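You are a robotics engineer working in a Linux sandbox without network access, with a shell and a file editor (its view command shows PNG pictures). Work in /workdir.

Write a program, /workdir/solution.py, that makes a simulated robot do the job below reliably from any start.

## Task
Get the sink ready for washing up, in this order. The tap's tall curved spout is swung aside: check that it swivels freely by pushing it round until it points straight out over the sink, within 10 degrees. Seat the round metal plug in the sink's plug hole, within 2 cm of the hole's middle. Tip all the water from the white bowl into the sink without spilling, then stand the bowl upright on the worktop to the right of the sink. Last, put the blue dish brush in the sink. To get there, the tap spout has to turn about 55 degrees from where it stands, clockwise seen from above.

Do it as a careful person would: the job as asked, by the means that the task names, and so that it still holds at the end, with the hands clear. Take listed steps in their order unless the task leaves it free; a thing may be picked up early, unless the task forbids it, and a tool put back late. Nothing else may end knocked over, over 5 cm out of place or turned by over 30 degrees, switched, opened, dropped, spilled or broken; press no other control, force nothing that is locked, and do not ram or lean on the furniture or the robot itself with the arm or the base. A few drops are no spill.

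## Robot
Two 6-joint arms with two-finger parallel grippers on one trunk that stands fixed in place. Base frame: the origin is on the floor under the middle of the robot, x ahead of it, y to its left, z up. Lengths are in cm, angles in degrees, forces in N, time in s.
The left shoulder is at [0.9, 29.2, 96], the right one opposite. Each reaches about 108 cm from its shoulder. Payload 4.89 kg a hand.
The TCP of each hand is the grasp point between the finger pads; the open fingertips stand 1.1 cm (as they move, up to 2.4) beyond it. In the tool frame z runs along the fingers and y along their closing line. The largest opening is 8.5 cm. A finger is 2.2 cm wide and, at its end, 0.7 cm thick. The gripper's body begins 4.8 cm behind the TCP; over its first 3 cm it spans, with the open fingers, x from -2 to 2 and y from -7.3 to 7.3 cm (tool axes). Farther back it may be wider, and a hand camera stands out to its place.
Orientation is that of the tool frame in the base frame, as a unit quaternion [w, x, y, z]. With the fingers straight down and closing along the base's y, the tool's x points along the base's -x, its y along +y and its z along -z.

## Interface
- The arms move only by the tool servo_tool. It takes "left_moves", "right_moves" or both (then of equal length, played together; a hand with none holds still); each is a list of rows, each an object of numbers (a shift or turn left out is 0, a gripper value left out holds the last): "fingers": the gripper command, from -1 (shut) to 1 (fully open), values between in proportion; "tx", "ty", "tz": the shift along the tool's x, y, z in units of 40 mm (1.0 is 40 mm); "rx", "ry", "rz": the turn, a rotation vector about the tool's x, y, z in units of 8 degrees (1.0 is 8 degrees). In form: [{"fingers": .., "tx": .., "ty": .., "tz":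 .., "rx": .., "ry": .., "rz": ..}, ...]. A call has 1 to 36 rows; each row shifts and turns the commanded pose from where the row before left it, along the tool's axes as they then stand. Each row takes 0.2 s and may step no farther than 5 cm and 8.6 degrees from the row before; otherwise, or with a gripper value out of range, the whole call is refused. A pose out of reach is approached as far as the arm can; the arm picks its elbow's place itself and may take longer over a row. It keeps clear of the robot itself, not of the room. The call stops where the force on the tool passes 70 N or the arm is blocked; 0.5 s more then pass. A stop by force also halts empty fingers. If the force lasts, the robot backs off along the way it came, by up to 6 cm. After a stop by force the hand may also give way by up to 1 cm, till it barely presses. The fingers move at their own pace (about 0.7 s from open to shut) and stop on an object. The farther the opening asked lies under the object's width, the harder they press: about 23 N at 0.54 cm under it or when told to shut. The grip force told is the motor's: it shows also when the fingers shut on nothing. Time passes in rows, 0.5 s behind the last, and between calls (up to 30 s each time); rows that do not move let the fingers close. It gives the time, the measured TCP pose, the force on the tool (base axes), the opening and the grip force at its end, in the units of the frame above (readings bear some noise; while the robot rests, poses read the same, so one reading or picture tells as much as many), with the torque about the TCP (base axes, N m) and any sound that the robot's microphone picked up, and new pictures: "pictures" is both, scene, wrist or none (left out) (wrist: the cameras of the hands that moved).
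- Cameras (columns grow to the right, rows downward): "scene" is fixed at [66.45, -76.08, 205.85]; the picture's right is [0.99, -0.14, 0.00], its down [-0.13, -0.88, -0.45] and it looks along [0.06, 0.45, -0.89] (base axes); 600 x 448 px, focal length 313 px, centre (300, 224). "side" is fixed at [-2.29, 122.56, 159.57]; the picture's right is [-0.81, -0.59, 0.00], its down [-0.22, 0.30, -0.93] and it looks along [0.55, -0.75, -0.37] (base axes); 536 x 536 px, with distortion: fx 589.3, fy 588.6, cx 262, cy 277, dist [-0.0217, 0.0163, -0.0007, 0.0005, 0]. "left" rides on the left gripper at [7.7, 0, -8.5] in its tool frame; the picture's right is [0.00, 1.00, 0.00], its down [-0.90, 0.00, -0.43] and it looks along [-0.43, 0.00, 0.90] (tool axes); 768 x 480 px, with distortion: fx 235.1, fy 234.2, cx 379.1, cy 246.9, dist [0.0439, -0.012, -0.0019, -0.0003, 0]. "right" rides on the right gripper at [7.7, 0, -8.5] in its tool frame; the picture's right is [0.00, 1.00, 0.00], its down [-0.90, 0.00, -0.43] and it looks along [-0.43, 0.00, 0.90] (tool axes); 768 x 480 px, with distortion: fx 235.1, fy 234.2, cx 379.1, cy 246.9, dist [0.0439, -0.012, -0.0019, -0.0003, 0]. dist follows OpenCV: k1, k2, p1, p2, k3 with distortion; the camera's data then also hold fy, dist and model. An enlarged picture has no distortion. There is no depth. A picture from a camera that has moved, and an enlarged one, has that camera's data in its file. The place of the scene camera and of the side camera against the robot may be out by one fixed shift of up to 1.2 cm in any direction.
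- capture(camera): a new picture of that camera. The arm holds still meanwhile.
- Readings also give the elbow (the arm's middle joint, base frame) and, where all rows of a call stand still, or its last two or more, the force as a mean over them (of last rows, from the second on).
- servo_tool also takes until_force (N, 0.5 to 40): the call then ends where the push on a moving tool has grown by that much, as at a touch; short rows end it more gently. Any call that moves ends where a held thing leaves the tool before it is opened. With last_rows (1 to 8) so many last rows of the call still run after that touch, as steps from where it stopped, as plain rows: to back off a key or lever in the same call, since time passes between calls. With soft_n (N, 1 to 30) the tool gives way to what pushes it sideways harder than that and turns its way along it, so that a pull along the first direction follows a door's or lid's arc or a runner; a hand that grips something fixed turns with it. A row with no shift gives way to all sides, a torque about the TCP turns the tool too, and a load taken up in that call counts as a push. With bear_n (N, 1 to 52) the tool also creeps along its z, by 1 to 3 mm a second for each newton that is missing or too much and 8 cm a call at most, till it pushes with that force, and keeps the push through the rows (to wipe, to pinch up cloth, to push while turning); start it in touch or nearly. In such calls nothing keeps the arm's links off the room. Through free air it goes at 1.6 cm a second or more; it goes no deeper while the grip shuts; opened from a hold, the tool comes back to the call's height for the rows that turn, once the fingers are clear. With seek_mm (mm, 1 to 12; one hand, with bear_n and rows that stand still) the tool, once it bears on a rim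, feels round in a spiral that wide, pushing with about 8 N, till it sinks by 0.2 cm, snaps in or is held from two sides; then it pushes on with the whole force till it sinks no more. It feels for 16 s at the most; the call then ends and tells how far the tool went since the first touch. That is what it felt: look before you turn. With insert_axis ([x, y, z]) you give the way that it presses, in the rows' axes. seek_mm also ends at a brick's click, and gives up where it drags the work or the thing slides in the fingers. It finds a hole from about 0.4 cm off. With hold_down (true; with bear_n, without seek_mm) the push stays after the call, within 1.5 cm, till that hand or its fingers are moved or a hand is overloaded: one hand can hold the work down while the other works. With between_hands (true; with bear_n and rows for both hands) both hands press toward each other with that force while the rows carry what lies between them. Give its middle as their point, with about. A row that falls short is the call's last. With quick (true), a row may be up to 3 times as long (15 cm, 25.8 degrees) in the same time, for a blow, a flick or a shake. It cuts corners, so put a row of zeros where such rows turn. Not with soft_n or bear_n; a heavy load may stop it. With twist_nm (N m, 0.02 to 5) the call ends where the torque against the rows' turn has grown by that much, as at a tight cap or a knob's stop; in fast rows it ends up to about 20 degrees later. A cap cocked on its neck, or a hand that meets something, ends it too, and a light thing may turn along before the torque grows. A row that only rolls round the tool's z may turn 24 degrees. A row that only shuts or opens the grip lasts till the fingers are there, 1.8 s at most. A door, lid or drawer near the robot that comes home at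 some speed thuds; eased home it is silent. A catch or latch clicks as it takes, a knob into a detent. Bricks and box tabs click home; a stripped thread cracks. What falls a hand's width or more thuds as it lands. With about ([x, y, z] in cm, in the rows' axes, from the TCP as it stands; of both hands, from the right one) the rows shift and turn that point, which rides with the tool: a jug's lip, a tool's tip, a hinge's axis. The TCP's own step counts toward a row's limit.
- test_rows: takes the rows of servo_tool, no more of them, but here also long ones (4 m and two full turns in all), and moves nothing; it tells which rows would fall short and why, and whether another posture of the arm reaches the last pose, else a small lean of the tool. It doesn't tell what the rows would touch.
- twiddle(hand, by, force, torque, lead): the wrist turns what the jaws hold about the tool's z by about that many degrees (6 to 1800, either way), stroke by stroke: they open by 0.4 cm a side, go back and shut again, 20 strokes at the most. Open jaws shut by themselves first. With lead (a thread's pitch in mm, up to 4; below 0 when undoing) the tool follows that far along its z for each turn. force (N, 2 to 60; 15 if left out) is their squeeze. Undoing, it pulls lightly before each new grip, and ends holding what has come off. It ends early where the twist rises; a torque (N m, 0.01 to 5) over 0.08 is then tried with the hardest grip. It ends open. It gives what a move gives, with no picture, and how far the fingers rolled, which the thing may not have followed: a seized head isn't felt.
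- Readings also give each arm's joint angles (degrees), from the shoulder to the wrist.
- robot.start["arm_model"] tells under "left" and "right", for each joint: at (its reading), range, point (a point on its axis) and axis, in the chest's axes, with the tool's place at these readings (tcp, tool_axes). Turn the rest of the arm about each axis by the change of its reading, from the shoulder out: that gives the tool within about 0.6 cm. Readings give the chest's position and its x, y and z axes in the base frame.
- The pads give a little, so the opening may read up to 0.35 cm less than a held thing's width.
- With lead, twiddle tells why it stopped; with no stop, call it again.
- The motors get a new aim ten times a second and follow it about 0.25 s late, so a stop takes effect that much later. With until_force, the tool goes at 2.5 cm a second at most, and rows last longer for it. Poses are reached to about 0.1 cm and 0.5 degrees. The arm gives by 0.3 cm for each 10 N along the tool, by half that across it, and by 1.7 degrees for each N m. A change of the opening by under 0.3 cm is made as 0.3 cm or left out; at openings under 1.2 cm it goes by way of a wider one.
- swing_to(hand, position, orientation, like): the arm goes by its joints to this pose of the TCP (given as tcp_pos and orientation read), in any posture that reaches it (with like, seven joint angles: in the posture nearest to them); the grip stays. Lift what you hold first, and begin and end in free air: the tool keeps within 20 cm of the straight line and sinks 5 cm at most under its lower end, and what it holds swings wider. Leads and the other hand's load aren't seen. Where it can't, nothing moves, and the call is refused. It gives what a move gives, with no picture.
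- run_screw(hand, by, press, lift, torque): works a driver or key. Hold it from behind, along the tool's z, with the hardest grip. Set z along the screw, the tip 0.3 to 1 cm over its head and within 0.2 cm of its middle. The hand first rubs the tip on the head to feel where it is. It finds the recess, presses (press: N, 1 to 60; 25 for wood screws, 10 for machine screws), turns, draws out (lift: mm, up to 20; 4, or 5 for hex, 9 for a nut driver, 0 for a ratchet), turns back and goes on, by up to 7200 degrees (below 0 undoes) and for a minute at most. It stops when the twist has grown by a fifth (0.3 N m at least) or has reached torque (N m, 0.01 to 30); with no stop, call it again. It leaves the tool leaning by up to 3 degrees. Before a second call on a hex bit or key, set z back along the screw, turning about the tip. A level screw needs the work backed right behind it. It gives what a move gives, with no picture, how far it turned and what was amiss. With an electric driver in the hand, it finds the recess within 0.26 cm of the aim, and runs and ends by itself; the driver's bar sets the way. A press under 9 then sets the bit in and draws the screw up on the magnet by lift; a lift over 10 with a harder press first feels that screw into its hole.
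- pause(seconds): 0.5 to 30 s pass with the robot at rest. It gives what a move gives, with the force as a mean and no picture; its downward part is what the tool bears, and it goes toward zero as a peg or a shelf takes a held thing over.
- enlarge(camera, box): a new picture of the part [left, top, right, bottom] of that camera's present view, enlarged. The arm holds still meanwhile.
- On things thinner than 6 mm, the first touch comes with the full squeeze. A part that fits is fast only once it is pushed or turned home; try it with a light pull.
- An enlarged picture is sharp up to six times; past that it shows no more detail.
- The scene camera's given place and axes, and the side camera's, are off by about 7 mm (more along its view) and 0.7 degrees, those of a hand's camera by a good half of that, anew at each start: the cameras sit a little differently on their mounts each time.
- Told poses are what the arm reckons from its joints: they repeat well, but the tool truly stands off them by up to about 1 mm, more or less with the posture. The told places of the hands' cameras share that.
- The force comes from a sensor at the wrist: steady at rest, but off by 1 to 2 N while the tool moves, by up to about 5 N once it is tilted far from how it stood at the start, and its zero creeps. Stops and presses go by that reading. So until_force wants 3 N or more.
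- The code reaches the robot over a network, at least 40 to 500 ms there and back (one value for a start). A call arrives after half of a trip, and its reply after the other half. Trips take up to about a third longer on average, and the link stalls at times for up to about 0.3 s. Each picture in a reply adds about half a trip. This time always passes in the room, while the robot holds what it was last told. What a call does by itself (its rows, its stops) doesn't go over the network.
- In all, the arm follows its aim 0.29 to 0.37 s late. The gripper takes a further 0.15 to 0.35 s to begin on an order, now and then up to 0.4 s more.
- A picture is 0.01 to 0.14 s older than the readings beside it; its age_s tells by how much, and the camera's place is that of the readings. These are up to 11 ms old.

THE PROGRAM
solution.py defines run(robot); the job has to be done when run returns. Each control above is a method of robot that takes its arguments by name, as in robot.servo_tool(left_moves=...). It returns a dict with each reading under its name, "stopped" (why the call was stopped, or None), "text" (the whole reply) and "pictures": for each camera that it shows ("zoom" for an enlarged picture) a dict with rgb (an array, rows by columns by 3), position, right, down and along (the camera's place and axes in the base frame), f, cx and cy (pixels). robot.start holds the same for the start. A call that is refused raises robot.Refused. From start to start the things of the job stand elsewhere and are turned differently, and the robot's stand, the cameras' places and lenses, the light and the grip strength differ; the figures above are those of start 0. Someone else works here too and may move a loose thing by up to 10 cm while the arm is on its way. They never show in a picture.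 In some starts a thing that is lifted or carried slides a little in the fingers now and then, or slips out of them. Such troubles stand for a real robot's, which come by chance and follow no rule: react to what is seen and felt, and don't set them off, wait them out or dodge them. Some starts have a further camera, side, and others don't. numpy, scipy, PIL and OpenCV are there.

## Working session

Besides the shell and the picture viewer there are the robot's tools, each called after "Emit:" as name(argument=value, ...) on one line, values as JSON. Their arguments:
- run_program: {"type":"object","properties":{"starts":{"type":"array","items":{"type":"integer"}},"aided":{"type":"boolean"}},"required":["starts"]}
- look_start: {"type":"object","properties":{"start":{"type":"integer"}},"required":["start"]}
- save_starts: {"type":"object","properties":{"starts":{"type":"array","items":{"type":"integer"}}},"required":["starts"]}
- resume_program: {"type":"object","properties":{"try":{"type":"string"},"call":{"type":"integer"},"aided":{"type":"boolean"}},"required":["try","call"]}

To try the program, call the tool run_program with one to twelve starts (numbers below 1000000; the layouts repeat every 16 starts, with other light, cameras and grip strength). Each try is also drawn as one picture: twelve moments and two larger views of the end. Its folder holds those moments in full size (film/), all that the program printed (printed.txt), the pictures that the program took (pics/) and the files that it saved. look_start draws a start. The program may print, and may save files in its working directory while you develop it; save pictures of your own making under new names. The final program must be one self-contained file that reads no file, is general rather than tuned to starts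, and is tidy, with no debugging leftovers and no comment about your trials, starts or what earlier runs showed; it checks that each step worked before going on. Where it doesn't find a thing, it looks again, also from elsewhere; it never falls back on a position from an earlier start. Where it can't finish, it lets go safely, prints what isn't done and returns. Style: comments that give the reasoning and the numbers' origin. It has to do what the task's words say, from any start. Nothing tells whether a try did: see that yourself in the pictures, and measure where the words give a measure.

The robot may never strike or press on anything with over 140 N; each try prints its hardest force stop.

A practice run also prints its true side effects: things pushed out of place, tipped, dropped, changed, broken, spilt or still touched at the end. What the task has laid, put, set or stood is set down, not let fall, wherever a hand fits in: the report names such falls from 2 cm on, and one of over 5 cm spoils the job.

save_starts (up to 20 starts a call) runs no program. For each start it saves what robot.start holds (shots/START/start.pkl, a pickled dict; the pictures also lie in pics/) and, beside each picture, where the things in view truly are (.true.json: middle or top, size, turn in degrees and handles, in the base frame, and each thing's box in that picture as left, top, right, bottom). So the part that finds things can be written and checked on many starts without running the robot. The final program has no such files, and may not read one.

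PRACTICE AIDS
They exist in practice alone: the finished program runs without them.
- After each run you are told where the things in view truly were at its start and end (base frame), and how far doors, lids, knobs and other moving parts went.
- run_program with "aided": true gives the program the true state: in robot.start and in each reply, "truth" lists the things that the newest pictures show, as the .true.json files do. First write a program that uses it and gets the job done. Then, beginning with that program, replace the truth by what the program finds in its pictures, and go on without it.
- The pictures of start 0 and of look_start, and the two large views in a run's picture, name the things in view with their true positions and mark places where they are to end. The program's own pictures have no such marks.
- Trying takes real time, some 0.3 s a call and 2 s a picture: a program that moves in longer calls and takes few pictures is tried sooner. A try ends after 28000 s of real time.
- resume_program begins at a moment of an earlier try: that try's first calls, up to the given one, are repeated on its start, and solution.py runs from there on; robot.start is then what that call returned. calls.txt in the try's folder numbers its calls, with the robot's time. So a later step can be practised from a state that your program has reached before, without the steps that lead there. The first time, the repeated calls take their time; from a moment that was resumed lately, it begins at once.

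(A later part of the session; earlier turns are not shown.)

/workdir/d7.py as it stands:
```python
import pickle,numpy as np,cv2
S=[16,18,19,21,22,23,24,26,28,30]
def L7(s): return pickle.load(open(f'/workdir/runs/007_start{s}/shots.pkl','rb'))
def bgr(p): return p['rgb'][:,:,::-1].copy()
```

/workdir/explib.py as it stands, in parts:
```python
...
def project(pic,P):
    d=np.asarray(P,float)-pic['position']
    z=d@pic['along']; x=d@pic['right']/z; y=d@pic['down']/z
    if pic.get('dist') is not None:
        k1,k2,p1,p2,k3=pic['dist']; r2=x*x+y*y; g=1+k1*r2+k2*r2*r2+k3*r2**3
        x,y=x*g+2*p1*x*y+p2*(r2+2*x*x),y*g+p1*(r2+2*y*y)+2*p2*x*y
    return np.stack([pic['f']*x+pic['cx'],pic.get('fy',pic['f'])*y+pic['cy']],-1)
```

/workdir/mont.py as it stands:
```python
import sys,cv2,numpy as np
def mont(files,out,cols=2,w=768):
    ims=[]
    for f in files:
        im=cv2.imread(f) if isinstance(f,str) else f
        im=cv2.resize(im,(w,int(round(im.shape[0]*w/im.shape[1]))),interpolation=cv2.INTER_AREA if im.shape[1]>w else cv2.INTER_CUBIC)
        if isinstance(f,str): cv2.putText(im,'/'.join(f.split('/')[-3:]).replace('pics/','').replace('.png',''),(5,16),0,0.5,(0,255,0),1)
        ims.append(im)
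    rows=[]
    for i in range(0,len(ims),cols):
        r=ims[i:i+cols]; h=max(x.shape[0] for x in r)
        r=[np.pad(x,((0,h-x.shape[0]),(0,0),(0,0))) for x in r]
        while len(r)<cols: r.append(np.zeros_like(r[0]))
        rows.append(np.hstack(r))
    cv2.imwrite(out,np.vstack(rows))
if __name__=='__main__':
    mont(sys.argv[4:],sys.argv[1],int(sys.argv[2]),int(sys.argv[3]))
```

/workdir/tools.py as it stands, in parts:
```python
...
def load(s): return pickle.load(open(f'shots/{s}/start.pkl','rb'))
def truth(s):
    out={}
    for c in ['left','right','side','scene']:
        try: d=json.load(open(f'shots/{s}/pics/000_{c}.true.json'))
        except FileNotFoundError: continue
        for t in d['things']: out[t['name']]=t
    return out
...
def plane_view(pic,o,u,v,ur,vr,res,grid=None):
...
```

View /workdir/my/a.png

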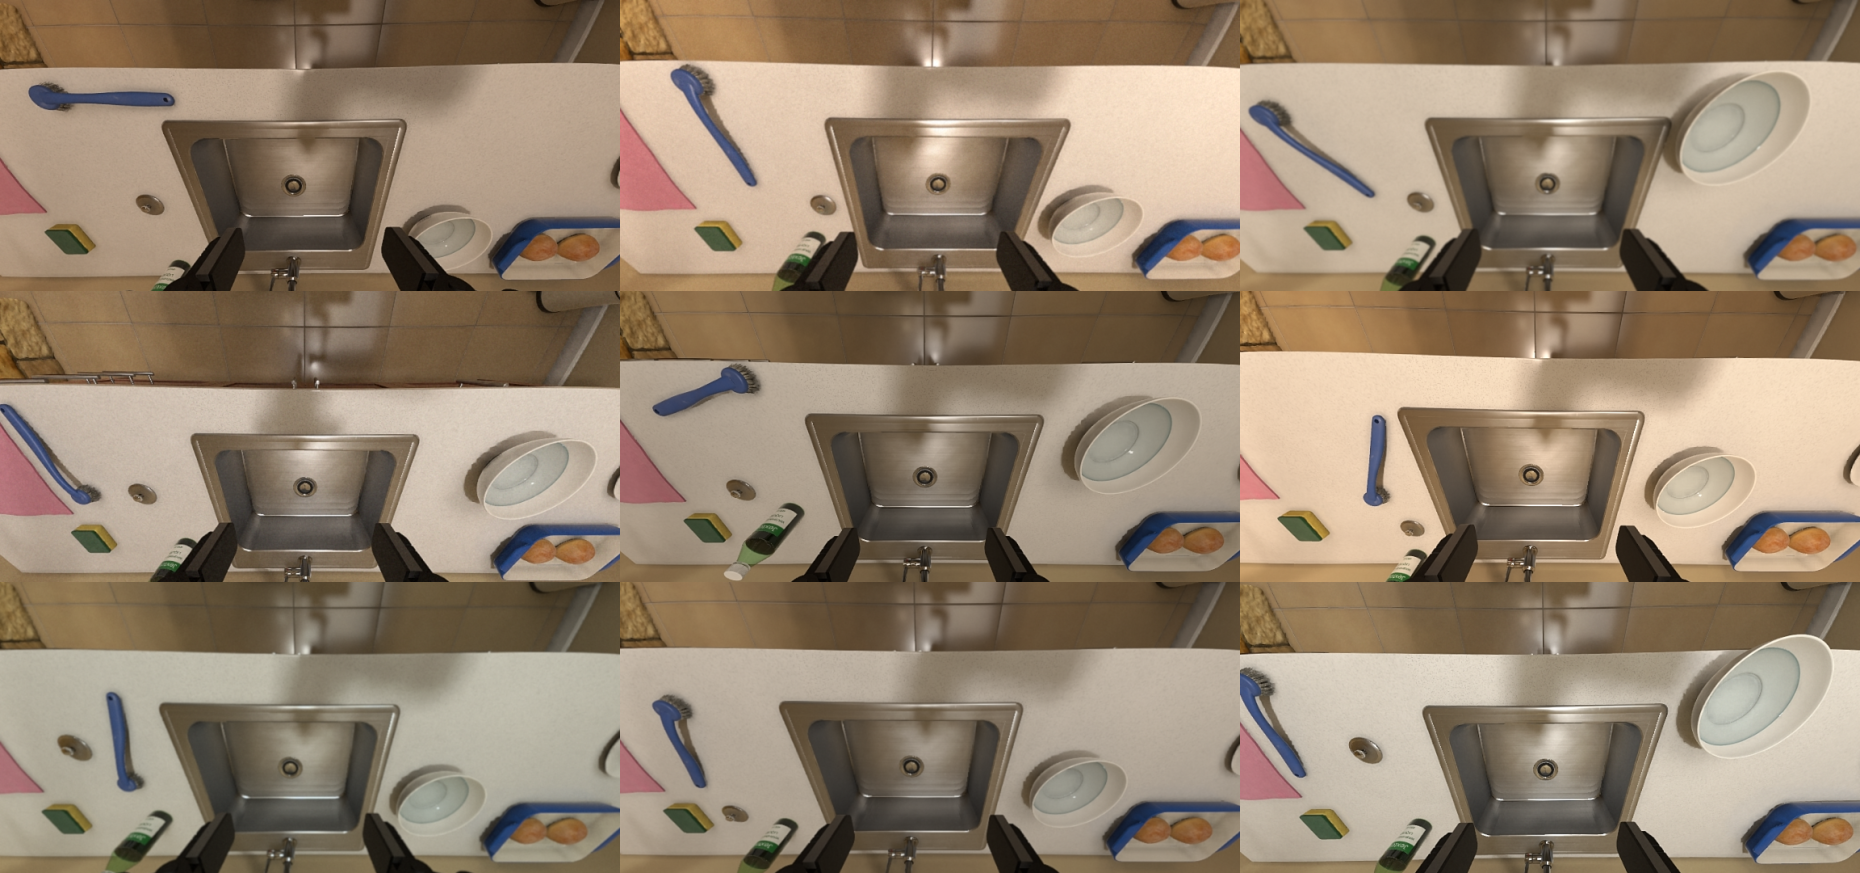

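View /workdir/my/b.png

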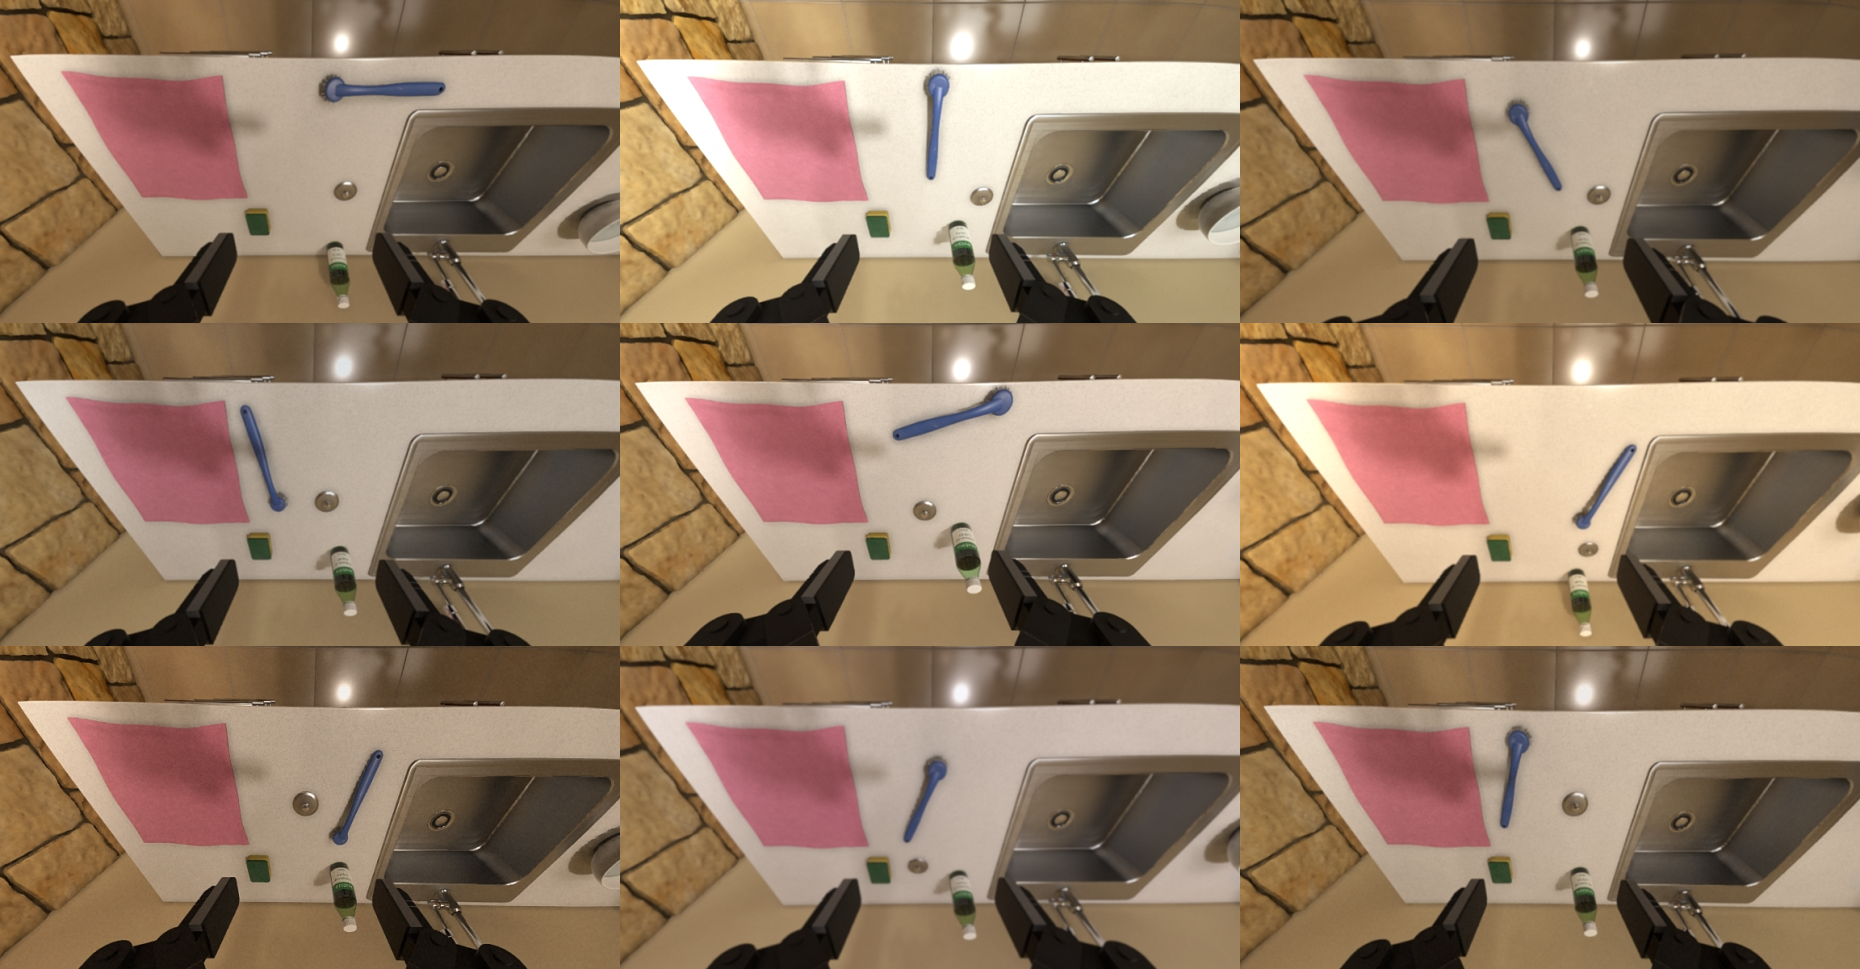

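```bash
cd /workdir && python3 -c "
from tools import *
from d7 import *
for s in range(16):
    T=truth(s)
    print(s,'|',' | '.join(f\"{n[:6]} {T[n].get('centre',T[n].get('top'))} {T[n].get('size','')} {T[n].get('yaw','')}\" for n in ['plug','dish brush','washing-up bowl','kitchen sink plug hole'] if n in T), T['tap spout']['now'], T['tap spout']['centre'])
print(set(n for s in range(16) for n in truth(s)))
for s in S:
    d=L7(s); T=d['truth']
    print(s,'|',' | '.join(f\"{n[:6]} {T[n].get('centre',T[n].get('top'))} {T[n].get('size','')} {T[n].get('yaw','')}\" for n in ['plug','dish brush','washing-up bowl','kitchen sink plug hole'] if n in T), T['tap spout']['now'], d['sink']['f'],d['sink']['cx'],d['sink']['cy'],d['sink']['rgb'].shape)
"
```

```text
0 | plug [93.8, -22.0, 92.3] [6.8, 6.8, 2.7] 167.0 | dish b [68.9, -18.0, 93.0] [25.0, 5.0, 3.9] -5.0 | washin [73.2, 59.8, 95.2] [20.0, 19.7, 8.5] 173.0 | kitche [87.3, 25.0, 74.0] [2.4, 2.4] -90.0 55.0 [103.3, 18.6, 118.2]
1 | plug [73.9, -17.5, 92.3] [6.8, 6.8, 2.7] -50.0 | dish b [69.5, -30.2, 93.0] [25.0, 5.0, 3.9] -4.0 | washin [89.4, 63.9, 95.2] [20.0, 19.7, 8.5] 111.0 | kitche [87.3, 20.0, 74.0] [2.4, 2.4] -90.0 55.0 [103.3, 13.6, 118.2]
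2 | plug [83.7, -23.2, 92.3] [6.8, 6.8, 2.7] -25.0 | dish b [57.8, -19.4, 93.0] [25.0, 5.0, 3.9] -91.0 | washin [92.3, 56.9, 95.2] [20.0, 19.7, 8.5] 124.0 | kitche [87.3, 15.0, 74.0] [2.4, 2.4] -90.0 55.0 [103.3, 8.6, 118.2]
3 | plug [84.7, -8.1, 92.3] [6.8, 6.8, 2.7] 121.0 | dish b [65.8, -22.9, 93.0] [25.0, 5.0, 3.9] 177.0 | washin [86.4, 62.4, 95.2] [20.0, 19.7, 8.5] 61.0 | kitche [87.3, 25.0, 74.0] [2.4, 2.4] -90.0 55.0 [103.3, 18.6, 118.2]
4 | plug [94.1, -29.2, 92.3] [6.8, 6.8, 2.7] -55.0 | dish b [64.1, -11.2, 93.0] [25.0, 5.0, 3.9] 11.0 | washin [69.3, 69.0, 95.2] [20.0, 19.7, 8.5] 157.0 | kitche [87.3, 20.0, 74.0] [2.4, 2.4] -90.0 55.0 [103.3, 13.6, 118.2]
5 | plug [83.8, -15.1, 92.3] [6.8, 6.8, 2.7] 140.0 | dish b [70.3, -31.9, 93.0] [25.0, 5.0, 3.9] -155.0 | washin [64.0, 54.7, 95.2] [20.0, 19.7, 8.5] 87.0 | kitche [87.3, 20.0, 74.0] [2.4, 2.4] -90.0 55.0 [103.3, 13.6, 118.2]
6 | plug [83.9, -24.5, 92.3] [6.8, 6.8, 2.7] 97.0 | dish b [73.6, -39.7, 93.0] [25.0, 5.0, 3.9] 13.0 | washin [75.4, 69.8, 95.2] [20.0, 19.7, 8.5] 9.0 | kitche [92.3, 20.0, 74.0] [2.4, 2.4] -90.0 55.0 [108.3, 13.6, 118.2]
7 | plug [82.1, -30.1, 92.3] [6.8, 6.8, 2.7] 73.0 | dish b [58.4, -24.7, 93.0] [25.0, 5.0, 3.9] 106.0 | washin [67.5, 61.9, 95.2] [20.0, 19.7, 8.5] -166.0 | kitche [87.3, 20.0, 74.0] [2.4, 2.4] -90.0 55.0 [103.3, 13.6, 118.2]
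8 | plug [97.2, -21.1, 92.3] [6.8, 6.8, 2.7] 3.0 | dish b [75.1, -20.5, 93.0] [25.0, 5.0, 3.9] -25.0 | washin [78.4, 55.7, 95.2] [20.0, 19.7, 8.5] -118.0 | kitche [87.3, 15.0, 74.0] [2.4, 2.4] -90.0 55.0 [103.3, 8.6, 118.2]
9 | plug [82.2, -23.8, 92.3] [6.8, 6.8, 2.7] -4.0 | dish b [66.6, -30.6, 93.0] [25.0, 5.0, 3.9] 67.0 | washin [69.7, 74.5, 95.2] [20.0, 19.7, 8.5] 31.0 | kitche [92.3, 20.0, 74.0] [2.4, 2.4] -90.0 55.0 [108.3, 13.6, 118.2]
10 | plug [72.7, -35.2, 92.3] [6.8, 6.8, 2.7] -12.0 | dish b [72.2, -22.8, 93.0] [25.0, 5.0, 3.9] -16.0 | washin [85.0, 54.1, 95.2] [20.0, 19.7, 8.5] 166.0 | kitche [87.3, 15.0, 74.0] [2.4, 2.4] -90.0 55.0 [103.3, 8.6, 118.2]
11 | plug [91.8, -22.7, 92.3] [6.8, 6.8, 2.7] 72.0 | dish b [73.8, -15.3, 93.0] [25.0, 5.0, 3.9] -142.0 | washin [87.2, 63.9, 95.2] [20.0, 19.7, 8.5] 118.0 | kitche [87.3, 20.0, 74.0] [2.4, 2.4] -90.0 55.0 [103.3, 13.6, 118.2]
12 | plug [94.5, -37.7, 92.3] [6.8, 6.8, 2.7] 62.0 | dish b [72.5, -36.2, 93.0] [25.0, 5.0, 3.9] 158.0 | washin [81.7, 56.0, 95.2] [20.0, 19.7, 8.5] -146.0 | kitche [87.3, 15.0, 74.0] [2.4, 2.4] -90.0 55.0 [103.3, 8.6, 118.2]
13 | plug [85.7, -31.8, 92.3] [6.8, 6.8, 2.7] -26.0 | dish b [69.9, -12.3, 93.0] [25.0, 5.0, 3.9] 6.0 | washin [87.3, 59.0, 95.2] [20.0, 19.7, 8.5] -119.0 | kitche [87.3, 20.0, 74.0] [2.4, 2.4] -90.0 55.0 [103.3, 13.6, 118.2]
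14 | plug [72.2, -23.0, 92.3] [6.8, 6.8, 2.7] 13.0 | dish b [67.0, -38.8, 93.0] [25.0, 5.0, 3.9] 164.0 | washin [61.1, 57.4, 95.2] [20.0, 19.7, 8.5] -102.0 | kitche [87.3, 20.0, 74.0] [2.4, 2.4] -90.0 55.0 [103.3, 13.6, 118.2]
15 | plug [82.9, -29.6, 92.3] [6.8, 6.8, 2.7] -73.0 | dish b [68.5, -18.9, 93.0] [25.0, 5.0, 3.9] 122.0 | washin [62.1, 65.9, 95.2] [20.0, 19.7, 8.5] -83.0 | kitche [87.3, 20.0, 74.0] [2.4, 2.4] -90.0 55.0 [103.3, 13.6, 118.2]
{'dish brush', 'kitchen sink plug hole', 'tap spout', 'sink bowl', 'right worktop', 'plug', 'sink bowl inside', 'washing-up bowl'}
16 | plug [93.8, -22.0, 92.3] [6.8, 6.8, 2.7] 167.0 | dish b [68.9, -18.0, 93.0] [25.0, 5.0, 3.9] -5.0 | washin [73.2, 59.8, 95.2] [20.0, 19.7, 8.5] 173.0 | kitche [87.3, 25.0, 74.0] [2.4, 2.4] -90.0 55.0 235.1 379.1 246.9 (480, 768, 3)
18 | plug [83.7, -23.2, 92.3] [6.8, 6.8, 2.7] -25.0 | dish b [57.8, -19.4, 93.0] [25.0, 5.0, 3.9] -91.0 | washin [92.3, 56.9, 95.2] [20.0, 19.7, 8.5] 124.0 | kitche [87.3, 15.0, 74.0] [2.4, 2.4] -90.0 55.0 235.1 379.1 246.9 (480, 768, 3)
19 | plug [84.7, -8.1, 92.3] [6.8, 6.8, 2.7] 121.0 | dish b [65.8, -22.9, 93.0] [25.0, 5.0, 3.9] 177.0 | washin [86.4, 62.4, 95.2] [20.0, 19.7, 8.5] 61.0 | kitche [87.3, 25.0, 74.0] [2.4, 2.4] -90.0 55.0 235.1 379.1 246.9 (480, 768, 3)
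21 | plug [83.8, -15.1, 92.3] [6.8, 6.8, 2.7] 140.0 | dish b [70.3, -31.9, 93.0] [25.0, 5.0, 3.9] -155.0 | washin [64.0, 54.7, 95.2] [20.0, 19.7, 8.5] 87.0 | kitche [87.3, 20.0, 74.0] [2.4, 2.4] -90.0 55.0 235.1 379.1 246.9 (480, 768, 3)
22 | plug [83.9, -24.5, 92.3] [6.8, 6.8, 2.7] 97.0 | dish b [73.6, -39.7, 93.0] [25.0, 5.0, 3.9] 13.0 | washin [75.4, 69.8, 95.2] [20.0, 19.7, 8.5] 9.0 | kitche [92.3, 20.0, 74.0] [2.4, 2.4] -90.0 55.0 235.1 379.1 246.9 (480, 768, 3)
23 | plug [82.1, -30.1, 92.3] [6.8, 6.8, 2.7] 73.0 | dish b [58.4, -24.7, 93.0] [25.0, 5.0, 3.9] 106.0 | washin [67.5, 61.9, 95.2] [20.0, 19.7, 8.5] -166.0 | kitche [87.3, 20.0, 74.0] [2.4, 2.4] -90.0 55.0 235.1 379.1 246.9 (480, 768, 3)
24 | plug [97.2, -21.1, 92.3] [6.8, 6.8, 2.7] 4.0 | dish b [75.1, -20.5, 93.0] [25.0, 5.0, 3.9] -25.0 | washin [78.4, 55.7, 95.2] [20.0, 19.7, 8.5] -118.0 | kitche [87.3, 15.0, 74.0] [2.4, 2.4] -90.0 55.0 235.1 379.1 246.9 (480, 768, 3)
26 | plug [72.7, -35.2, 92.3] [6.8, 6.8, 2.7] -12.0 | dish b [72.2, -22.8, 93.0] [25.0, 5.0, 3.9] -16.0 | washin [85.0, 54.1, 95.2] [20.0, 19.7, 8.5] 166.0 | kitche [87.3, 15.0, 74.0] [2.4, 2.4] -90.0 55.0 235.1 379.1 246.9 (480, 768, 3)
28 | plug [94.5, -37.7, 92.3] [6.8, 6.8, 2.7] 62.0 | dish b [72.5, -36.2, 93.0] [25.0, 5.0, 3.9] 158.0 | washin [81.7, 56.0, 95.2] [20.0, 19.7, 8.5] -146.0 | kitche [87.3, 15.0, 74.0] [2.4, 2.4] -90.0 55.0 235.1 379.1 246.9 (480, 768, 3)
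30 | plug [72.2, -23.0, 92.3] [6.8, 6.8, 2.7] 13.0 | dish b [67.0, -38.8, 93.0] [25.0, 5.0, 3.9] 164.0 | washin [61.1, 57.4, 95.2] [20.0, 19.7, 8.5] -102.0 | kitche [87.3, 20.0, 74.0] [2.4, 2.4] -90.0 55.0 235.1 379.1 246.9 (480, 768, 3)
```

```bash
cd /workdir && cat > t_f.py <<'E'
from d7 import *
from explib import project
from mont import mont
ims=[]
for s in [16,19,24,28]:
    d=L7(s)
    for k in ['spout1','plug']:
        p=d[k]; P,R=p['pose']
        print(s,k,np.round((p['position']-P)@R,2),np.round(p['along']@R,4),np.round(p['right']@R,4),p['gap'])
        if k=='plug': continue
        x0,y0,sc=190,270,4
        im=cv2.resize(bgr(p)[y0:y0+110,x0:x0+380],None,fx=sc,fy=sc,interpolation=cv2.INTER_CUBIC)
        im=(255*(im/255.)**0.6).astype(np.uint8)
        for sy in(-1,1):
            for x in(-1.1,1.1):
                for y,z in((4.26,1.1),(4.96,1.1),(4.26,-2.65)):
                    u=project(p,P+R@np.array([x,sy*y,z])); cv2.circle(im,(int((u[0]-x0+.5)*sc),int((u[1]-y0+.5)*sc)),3,(0,0,255) if x>0 else (0,255,0),-1)
        ims.append(im)
mont(ims,'my/a.png',1,1520)
E
python3 t_f.py
```

```text
16 spout1 [ 7.66  0.06 -8.41] [-4.313e-01 -7.000e-04  9.023e-01] [-1.2e-03  1.0e+00  3.0e-04] 8.52
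16 plug [ 7.68  0.05 -8.45] [-0.4316  0.0012  0.902 ] [ 1.0e-04  1.0e+00 -1.3e-03] 8.52
19 spout1 [ 7.67 -0.05 -8.4 ] [-4.311e-01 -8.000e-04  9.023e-01] [-4.e-04  1.e+00  8.e-04] 8.51
19 plug [ 7.6  -0.03 -8.41] [-4.312e-01 -2.000e-04  9.023e-01] [1.e-04 1.e+00 4.e-04] 8.51
24 spout1 [ 7.66 -0.01 -8.39] [-0.432  -0.0017  0.9019] [-4.0e-04  1.0e+00  1.6e-03] 8.51
24 plug [ 7.67  0.02 -8.46] [-0.4329  0.      0.9014] [1.0000e-03 1.0001e+00 4.0000e-04] 8.51
28 spout1 [ 7.65  0.07 -8.5 ] [-4.310e-01 -3.000e-04  9.023e-01] [7.e-04 1.e+00 7.e-04] 8.53
28 plug [ 7.79  0.04 -8.46] [-4.307e-01  2.000e-04  9.025e-01] [ 2.0000e-04  1.0001e+00 -1.0000e-04] 8.53
```

View /workdir/my/a.png

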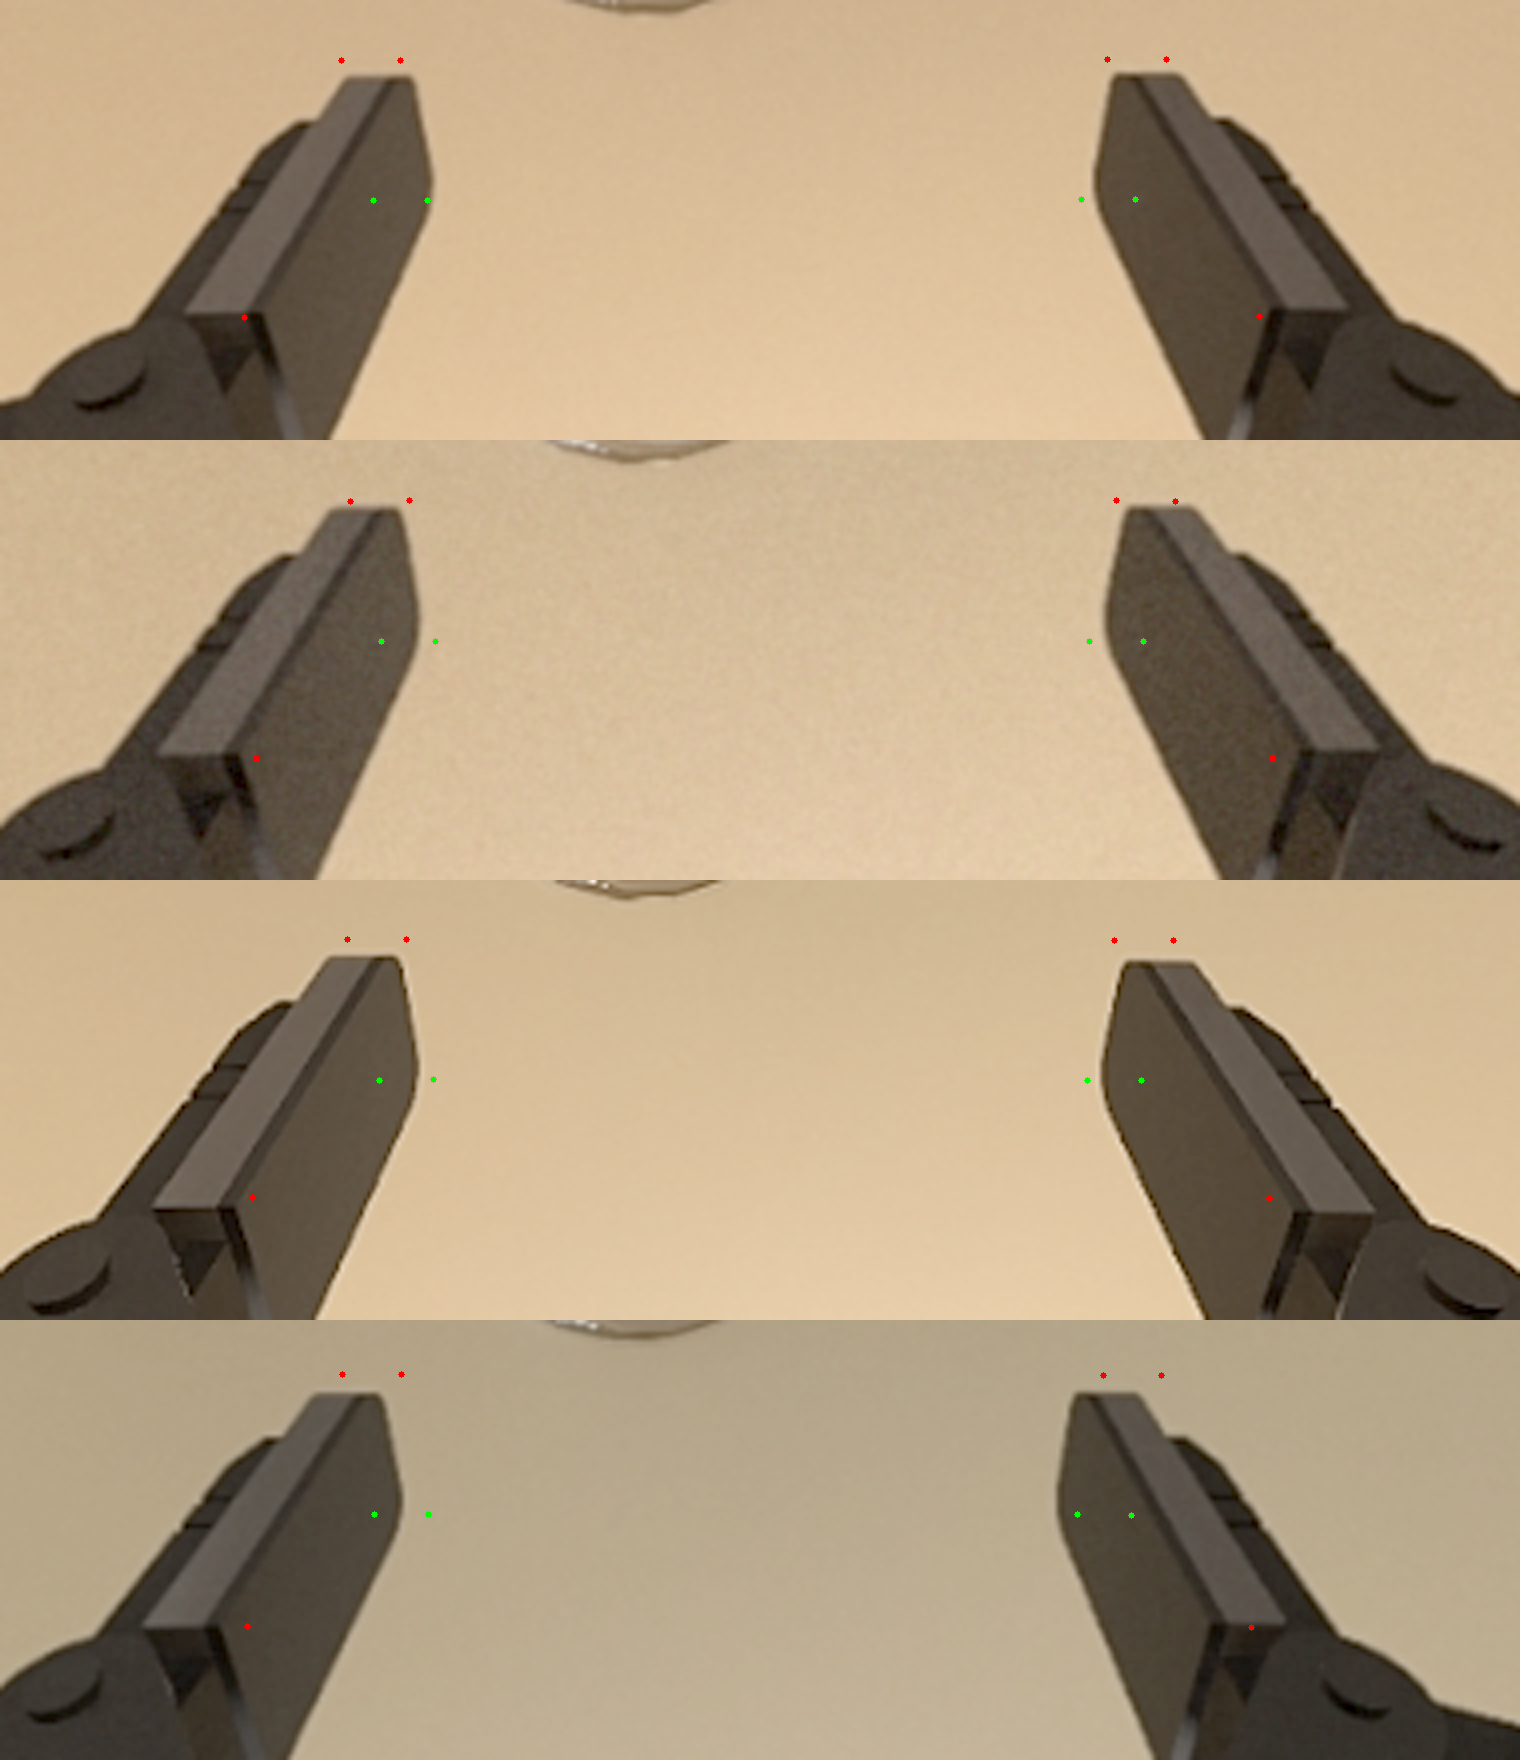

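```bash
cd /workdir && cat > t_v.py <<'E'
from d7 import *
from tools import plane_view
from mont import mont
ims=[]
for s in [16,18,19,22,24,26,28,30]:
    d=L7(s)
    for k in ['leftside','bowl']:
        p=d[k]; c=np.array([t for t in p['truth'] if t['name']=='washing-up bowl'][0]['centre']); c[2]=99.5
        im=plane_view(p,c,[0,-1,0],[1,0,0],(-14,14),(-14,14),0.065)
        for a in np.radians(np.arange(0,360,30)): cv2.circle(im,(int((14+9.9*np.cos(a))/.065),int((14+9.9*np.sin(a))/.065)),1,(0,0,255),-1)
        ims.append(im)
mont(ims,'my/a.png',4,430)
E
python3 t_v.py
```

```text
(no output)
```

View /workdir/my/a.png

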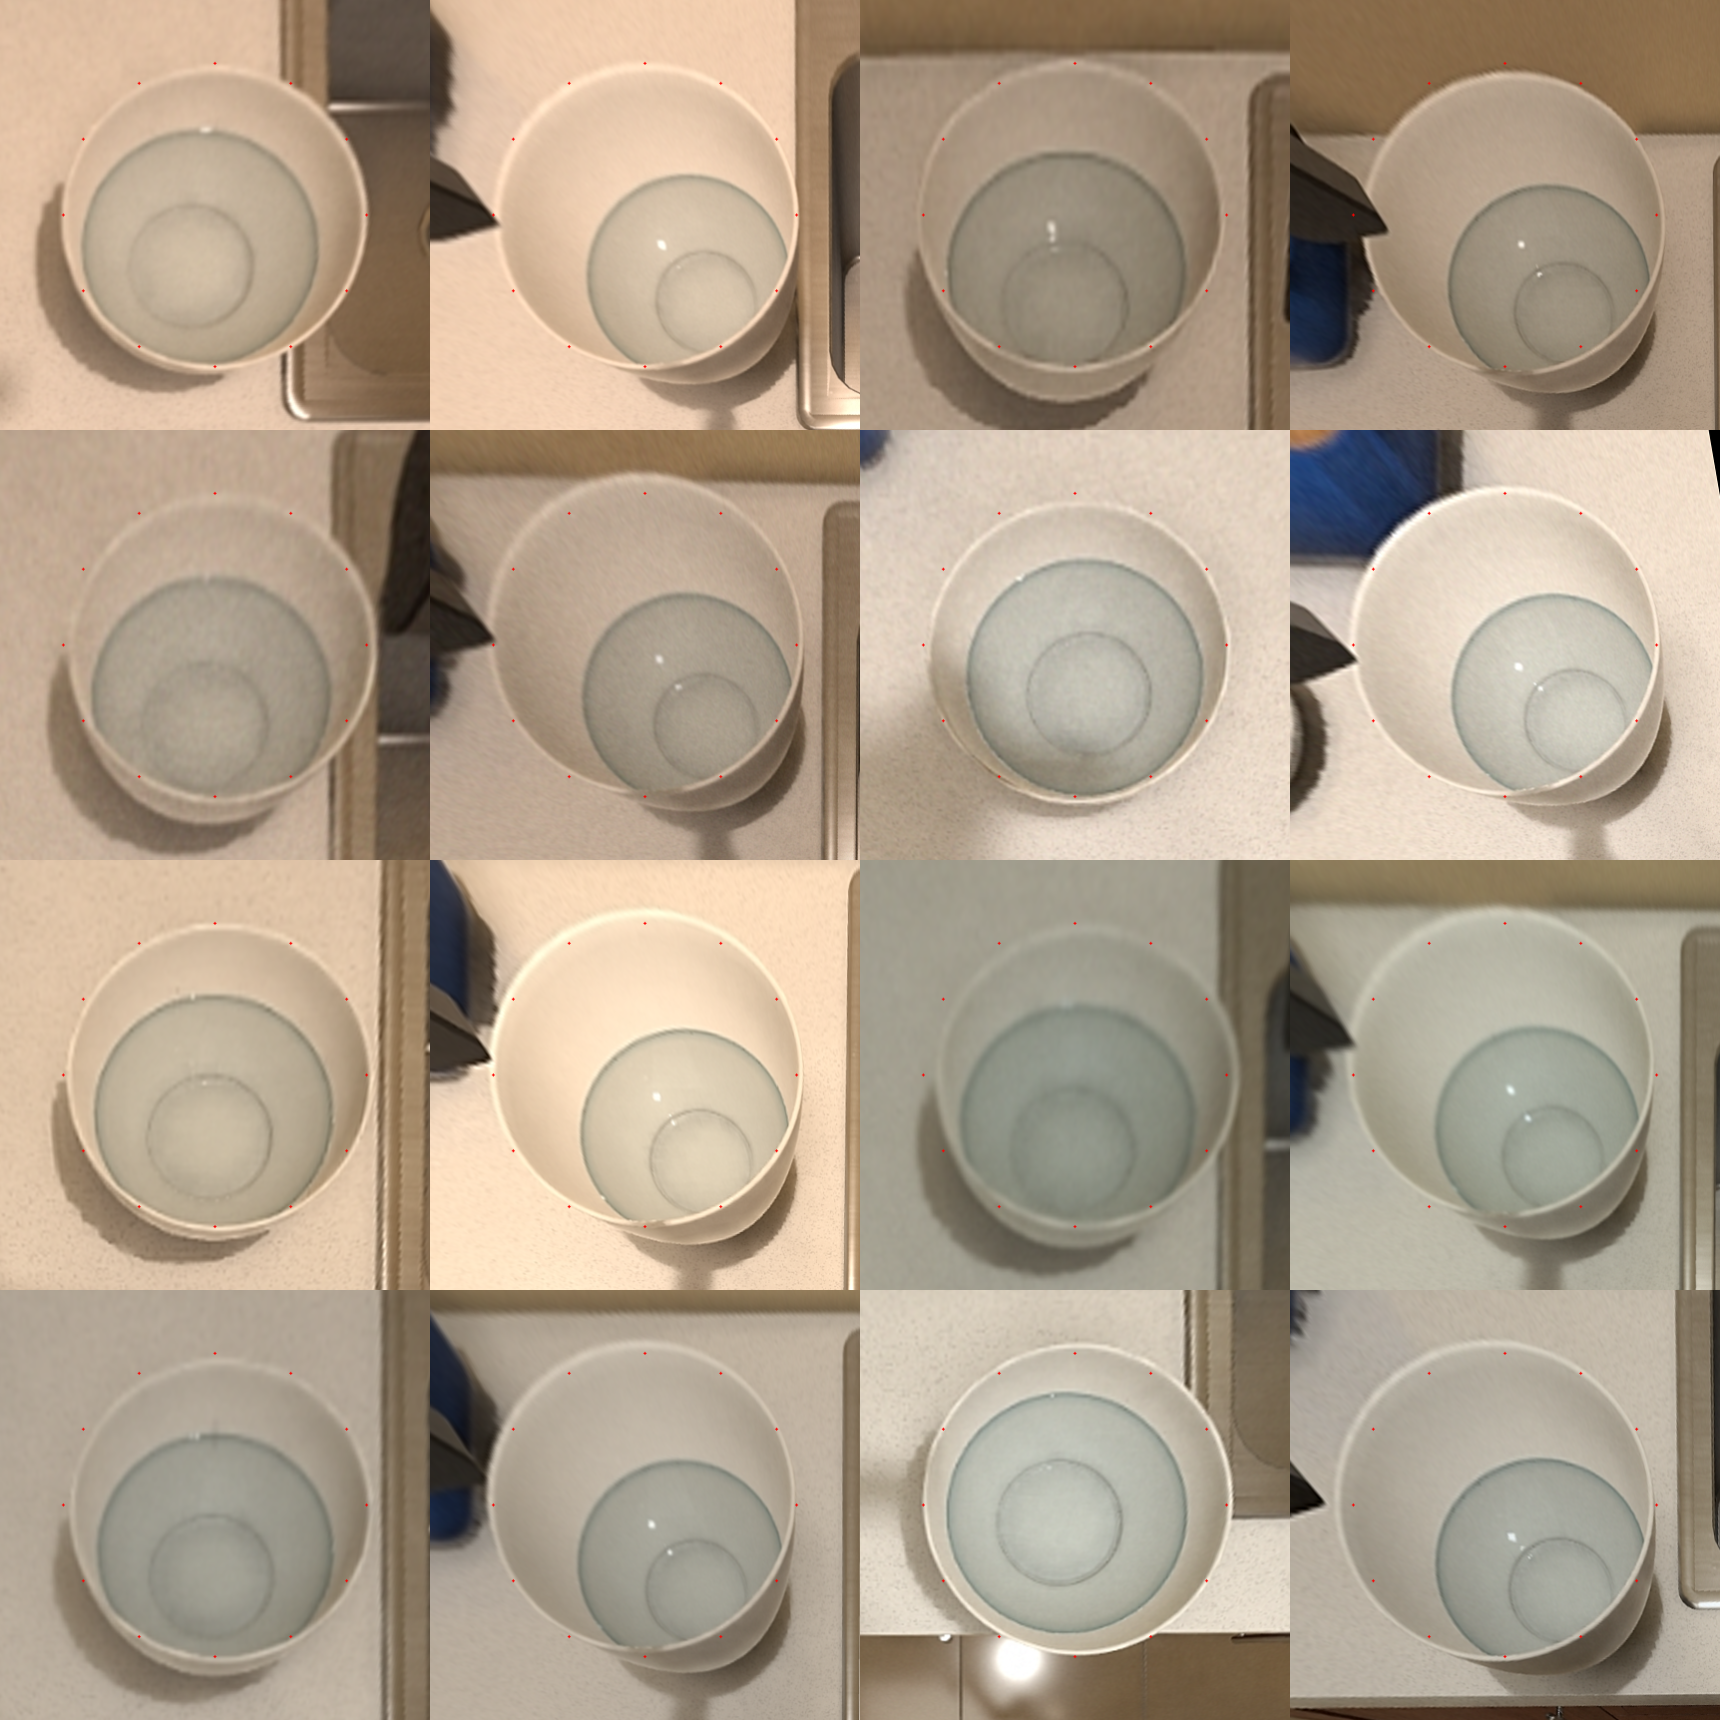

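```bash
cd /workdir && cat > t_b.py <<'E'
from d7 import *
from tools import plane_view
from mont import mont
ims=[]
for s in [16,23]:
    d=L7(s)
    hole=np.array(d['truth']['kitchen sink plug hole']['top'])
    p=d['spout1']
    for ub in ([20] if s==16 else [2]):
        ims.append(plane_view(p,hole+[ub,-39,17],[0,-1,0],[0,0,1],(-10,10),(-5,25),0.04,grid=2))
    p=d['brush']; T=[t for t in p['truth'] if t['name']=='dish brush'][0]; c=np.array(T['centre']); a=np.radians(T['yaw']); print(T)
    ims.append(plane_view(p,c+[0,0,0.3],[np.sin(a),-np.cos(a),0],[np.cos(a),np.sin(a),0],(-10,10),(-15,15),0.04,grid=2))
mont(ims,'my/a.png',4,500)
ims=[]
for s in [18,19,22,24]:
    d=L7(s)
    p=d['sink']; T=[t for t in p['truth'] if t['name']=='dish brush'][0]; c=np.array(T['centre']); a=np.radians(T['yaw']); c[2]=91
    if s==18: p=d['rightside']
    ims.append(plane_view(p,c,[np.cos(a),np.sin(a),0],[0,0,1],(-15,15),(-3,8),0.03,grid=2))
mont(ims,'my/b.png',2,1000)
E
python3 t_b.py; python3 - <<'E'
import pickle
d=pickle.load(open('/workdir/shots/0/start.pkl','rb')); print(d.keys())
E
head -20 runs/007_start16/calls.txt | cut -c1-200
```

```text
{'name': 'dish brush', 'centre': [68.9, -18.0, 93.0], 'size': [25.0, 5.0, 3.9], 'yaw': -5.0, 'tilt': 0, 'foot_top_z': [91.0, 94.9], 'handles': [[62.4, -17.5, 92.3]]}
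{'name': 'dish brush', 'centre': [58.4, -24.7, 93.0], 'size': [25.0, 5.0, 3.9], 'yaw': 106.0, 'tilt': 0, 'foot_top_z': [91.0, 94.9], 'handles': [[60.3, -30.9, 92.3]]}
dict_keys(['stopped', 'text', 't', 'left_tcp_pos', 'left_orientation', 'left_ft_force', 'left_torque', 'left_finger_gap', 'left_gripper_force', 'left_joint angles', 'left_elbow', 'right_tcp_pos', 'right_orientation', 'right_ft_force', 'right_torque', 'right_finger_gap', 'right_gripper_force', 'right_joint angles', 'right_elbow', 'chest position', 'chest axes', 'pictures', 'arm_model'])
1 4.5 s servo_tool
2 7.8 s servo_tool
3 8.0 s capture
4 8.2 s enlarge
5 12.0 s servo_tool
6 12.2 s capture
7 15.3 s servo_tool
8 15.5 s capture
9 20.3 s servo_tool
10 20.4 s capture
11 20.6 s enlarge
12 25.7 s servo_tool
13 25.8 s capture
14 31.0 s servo_tool
15 34.9 s servo_tool
16 35.1 s capture
17 35.3 s enlarge
18 39.3 s servo_tool
19 39.4 s capture
20 39.6 s enlarge
```

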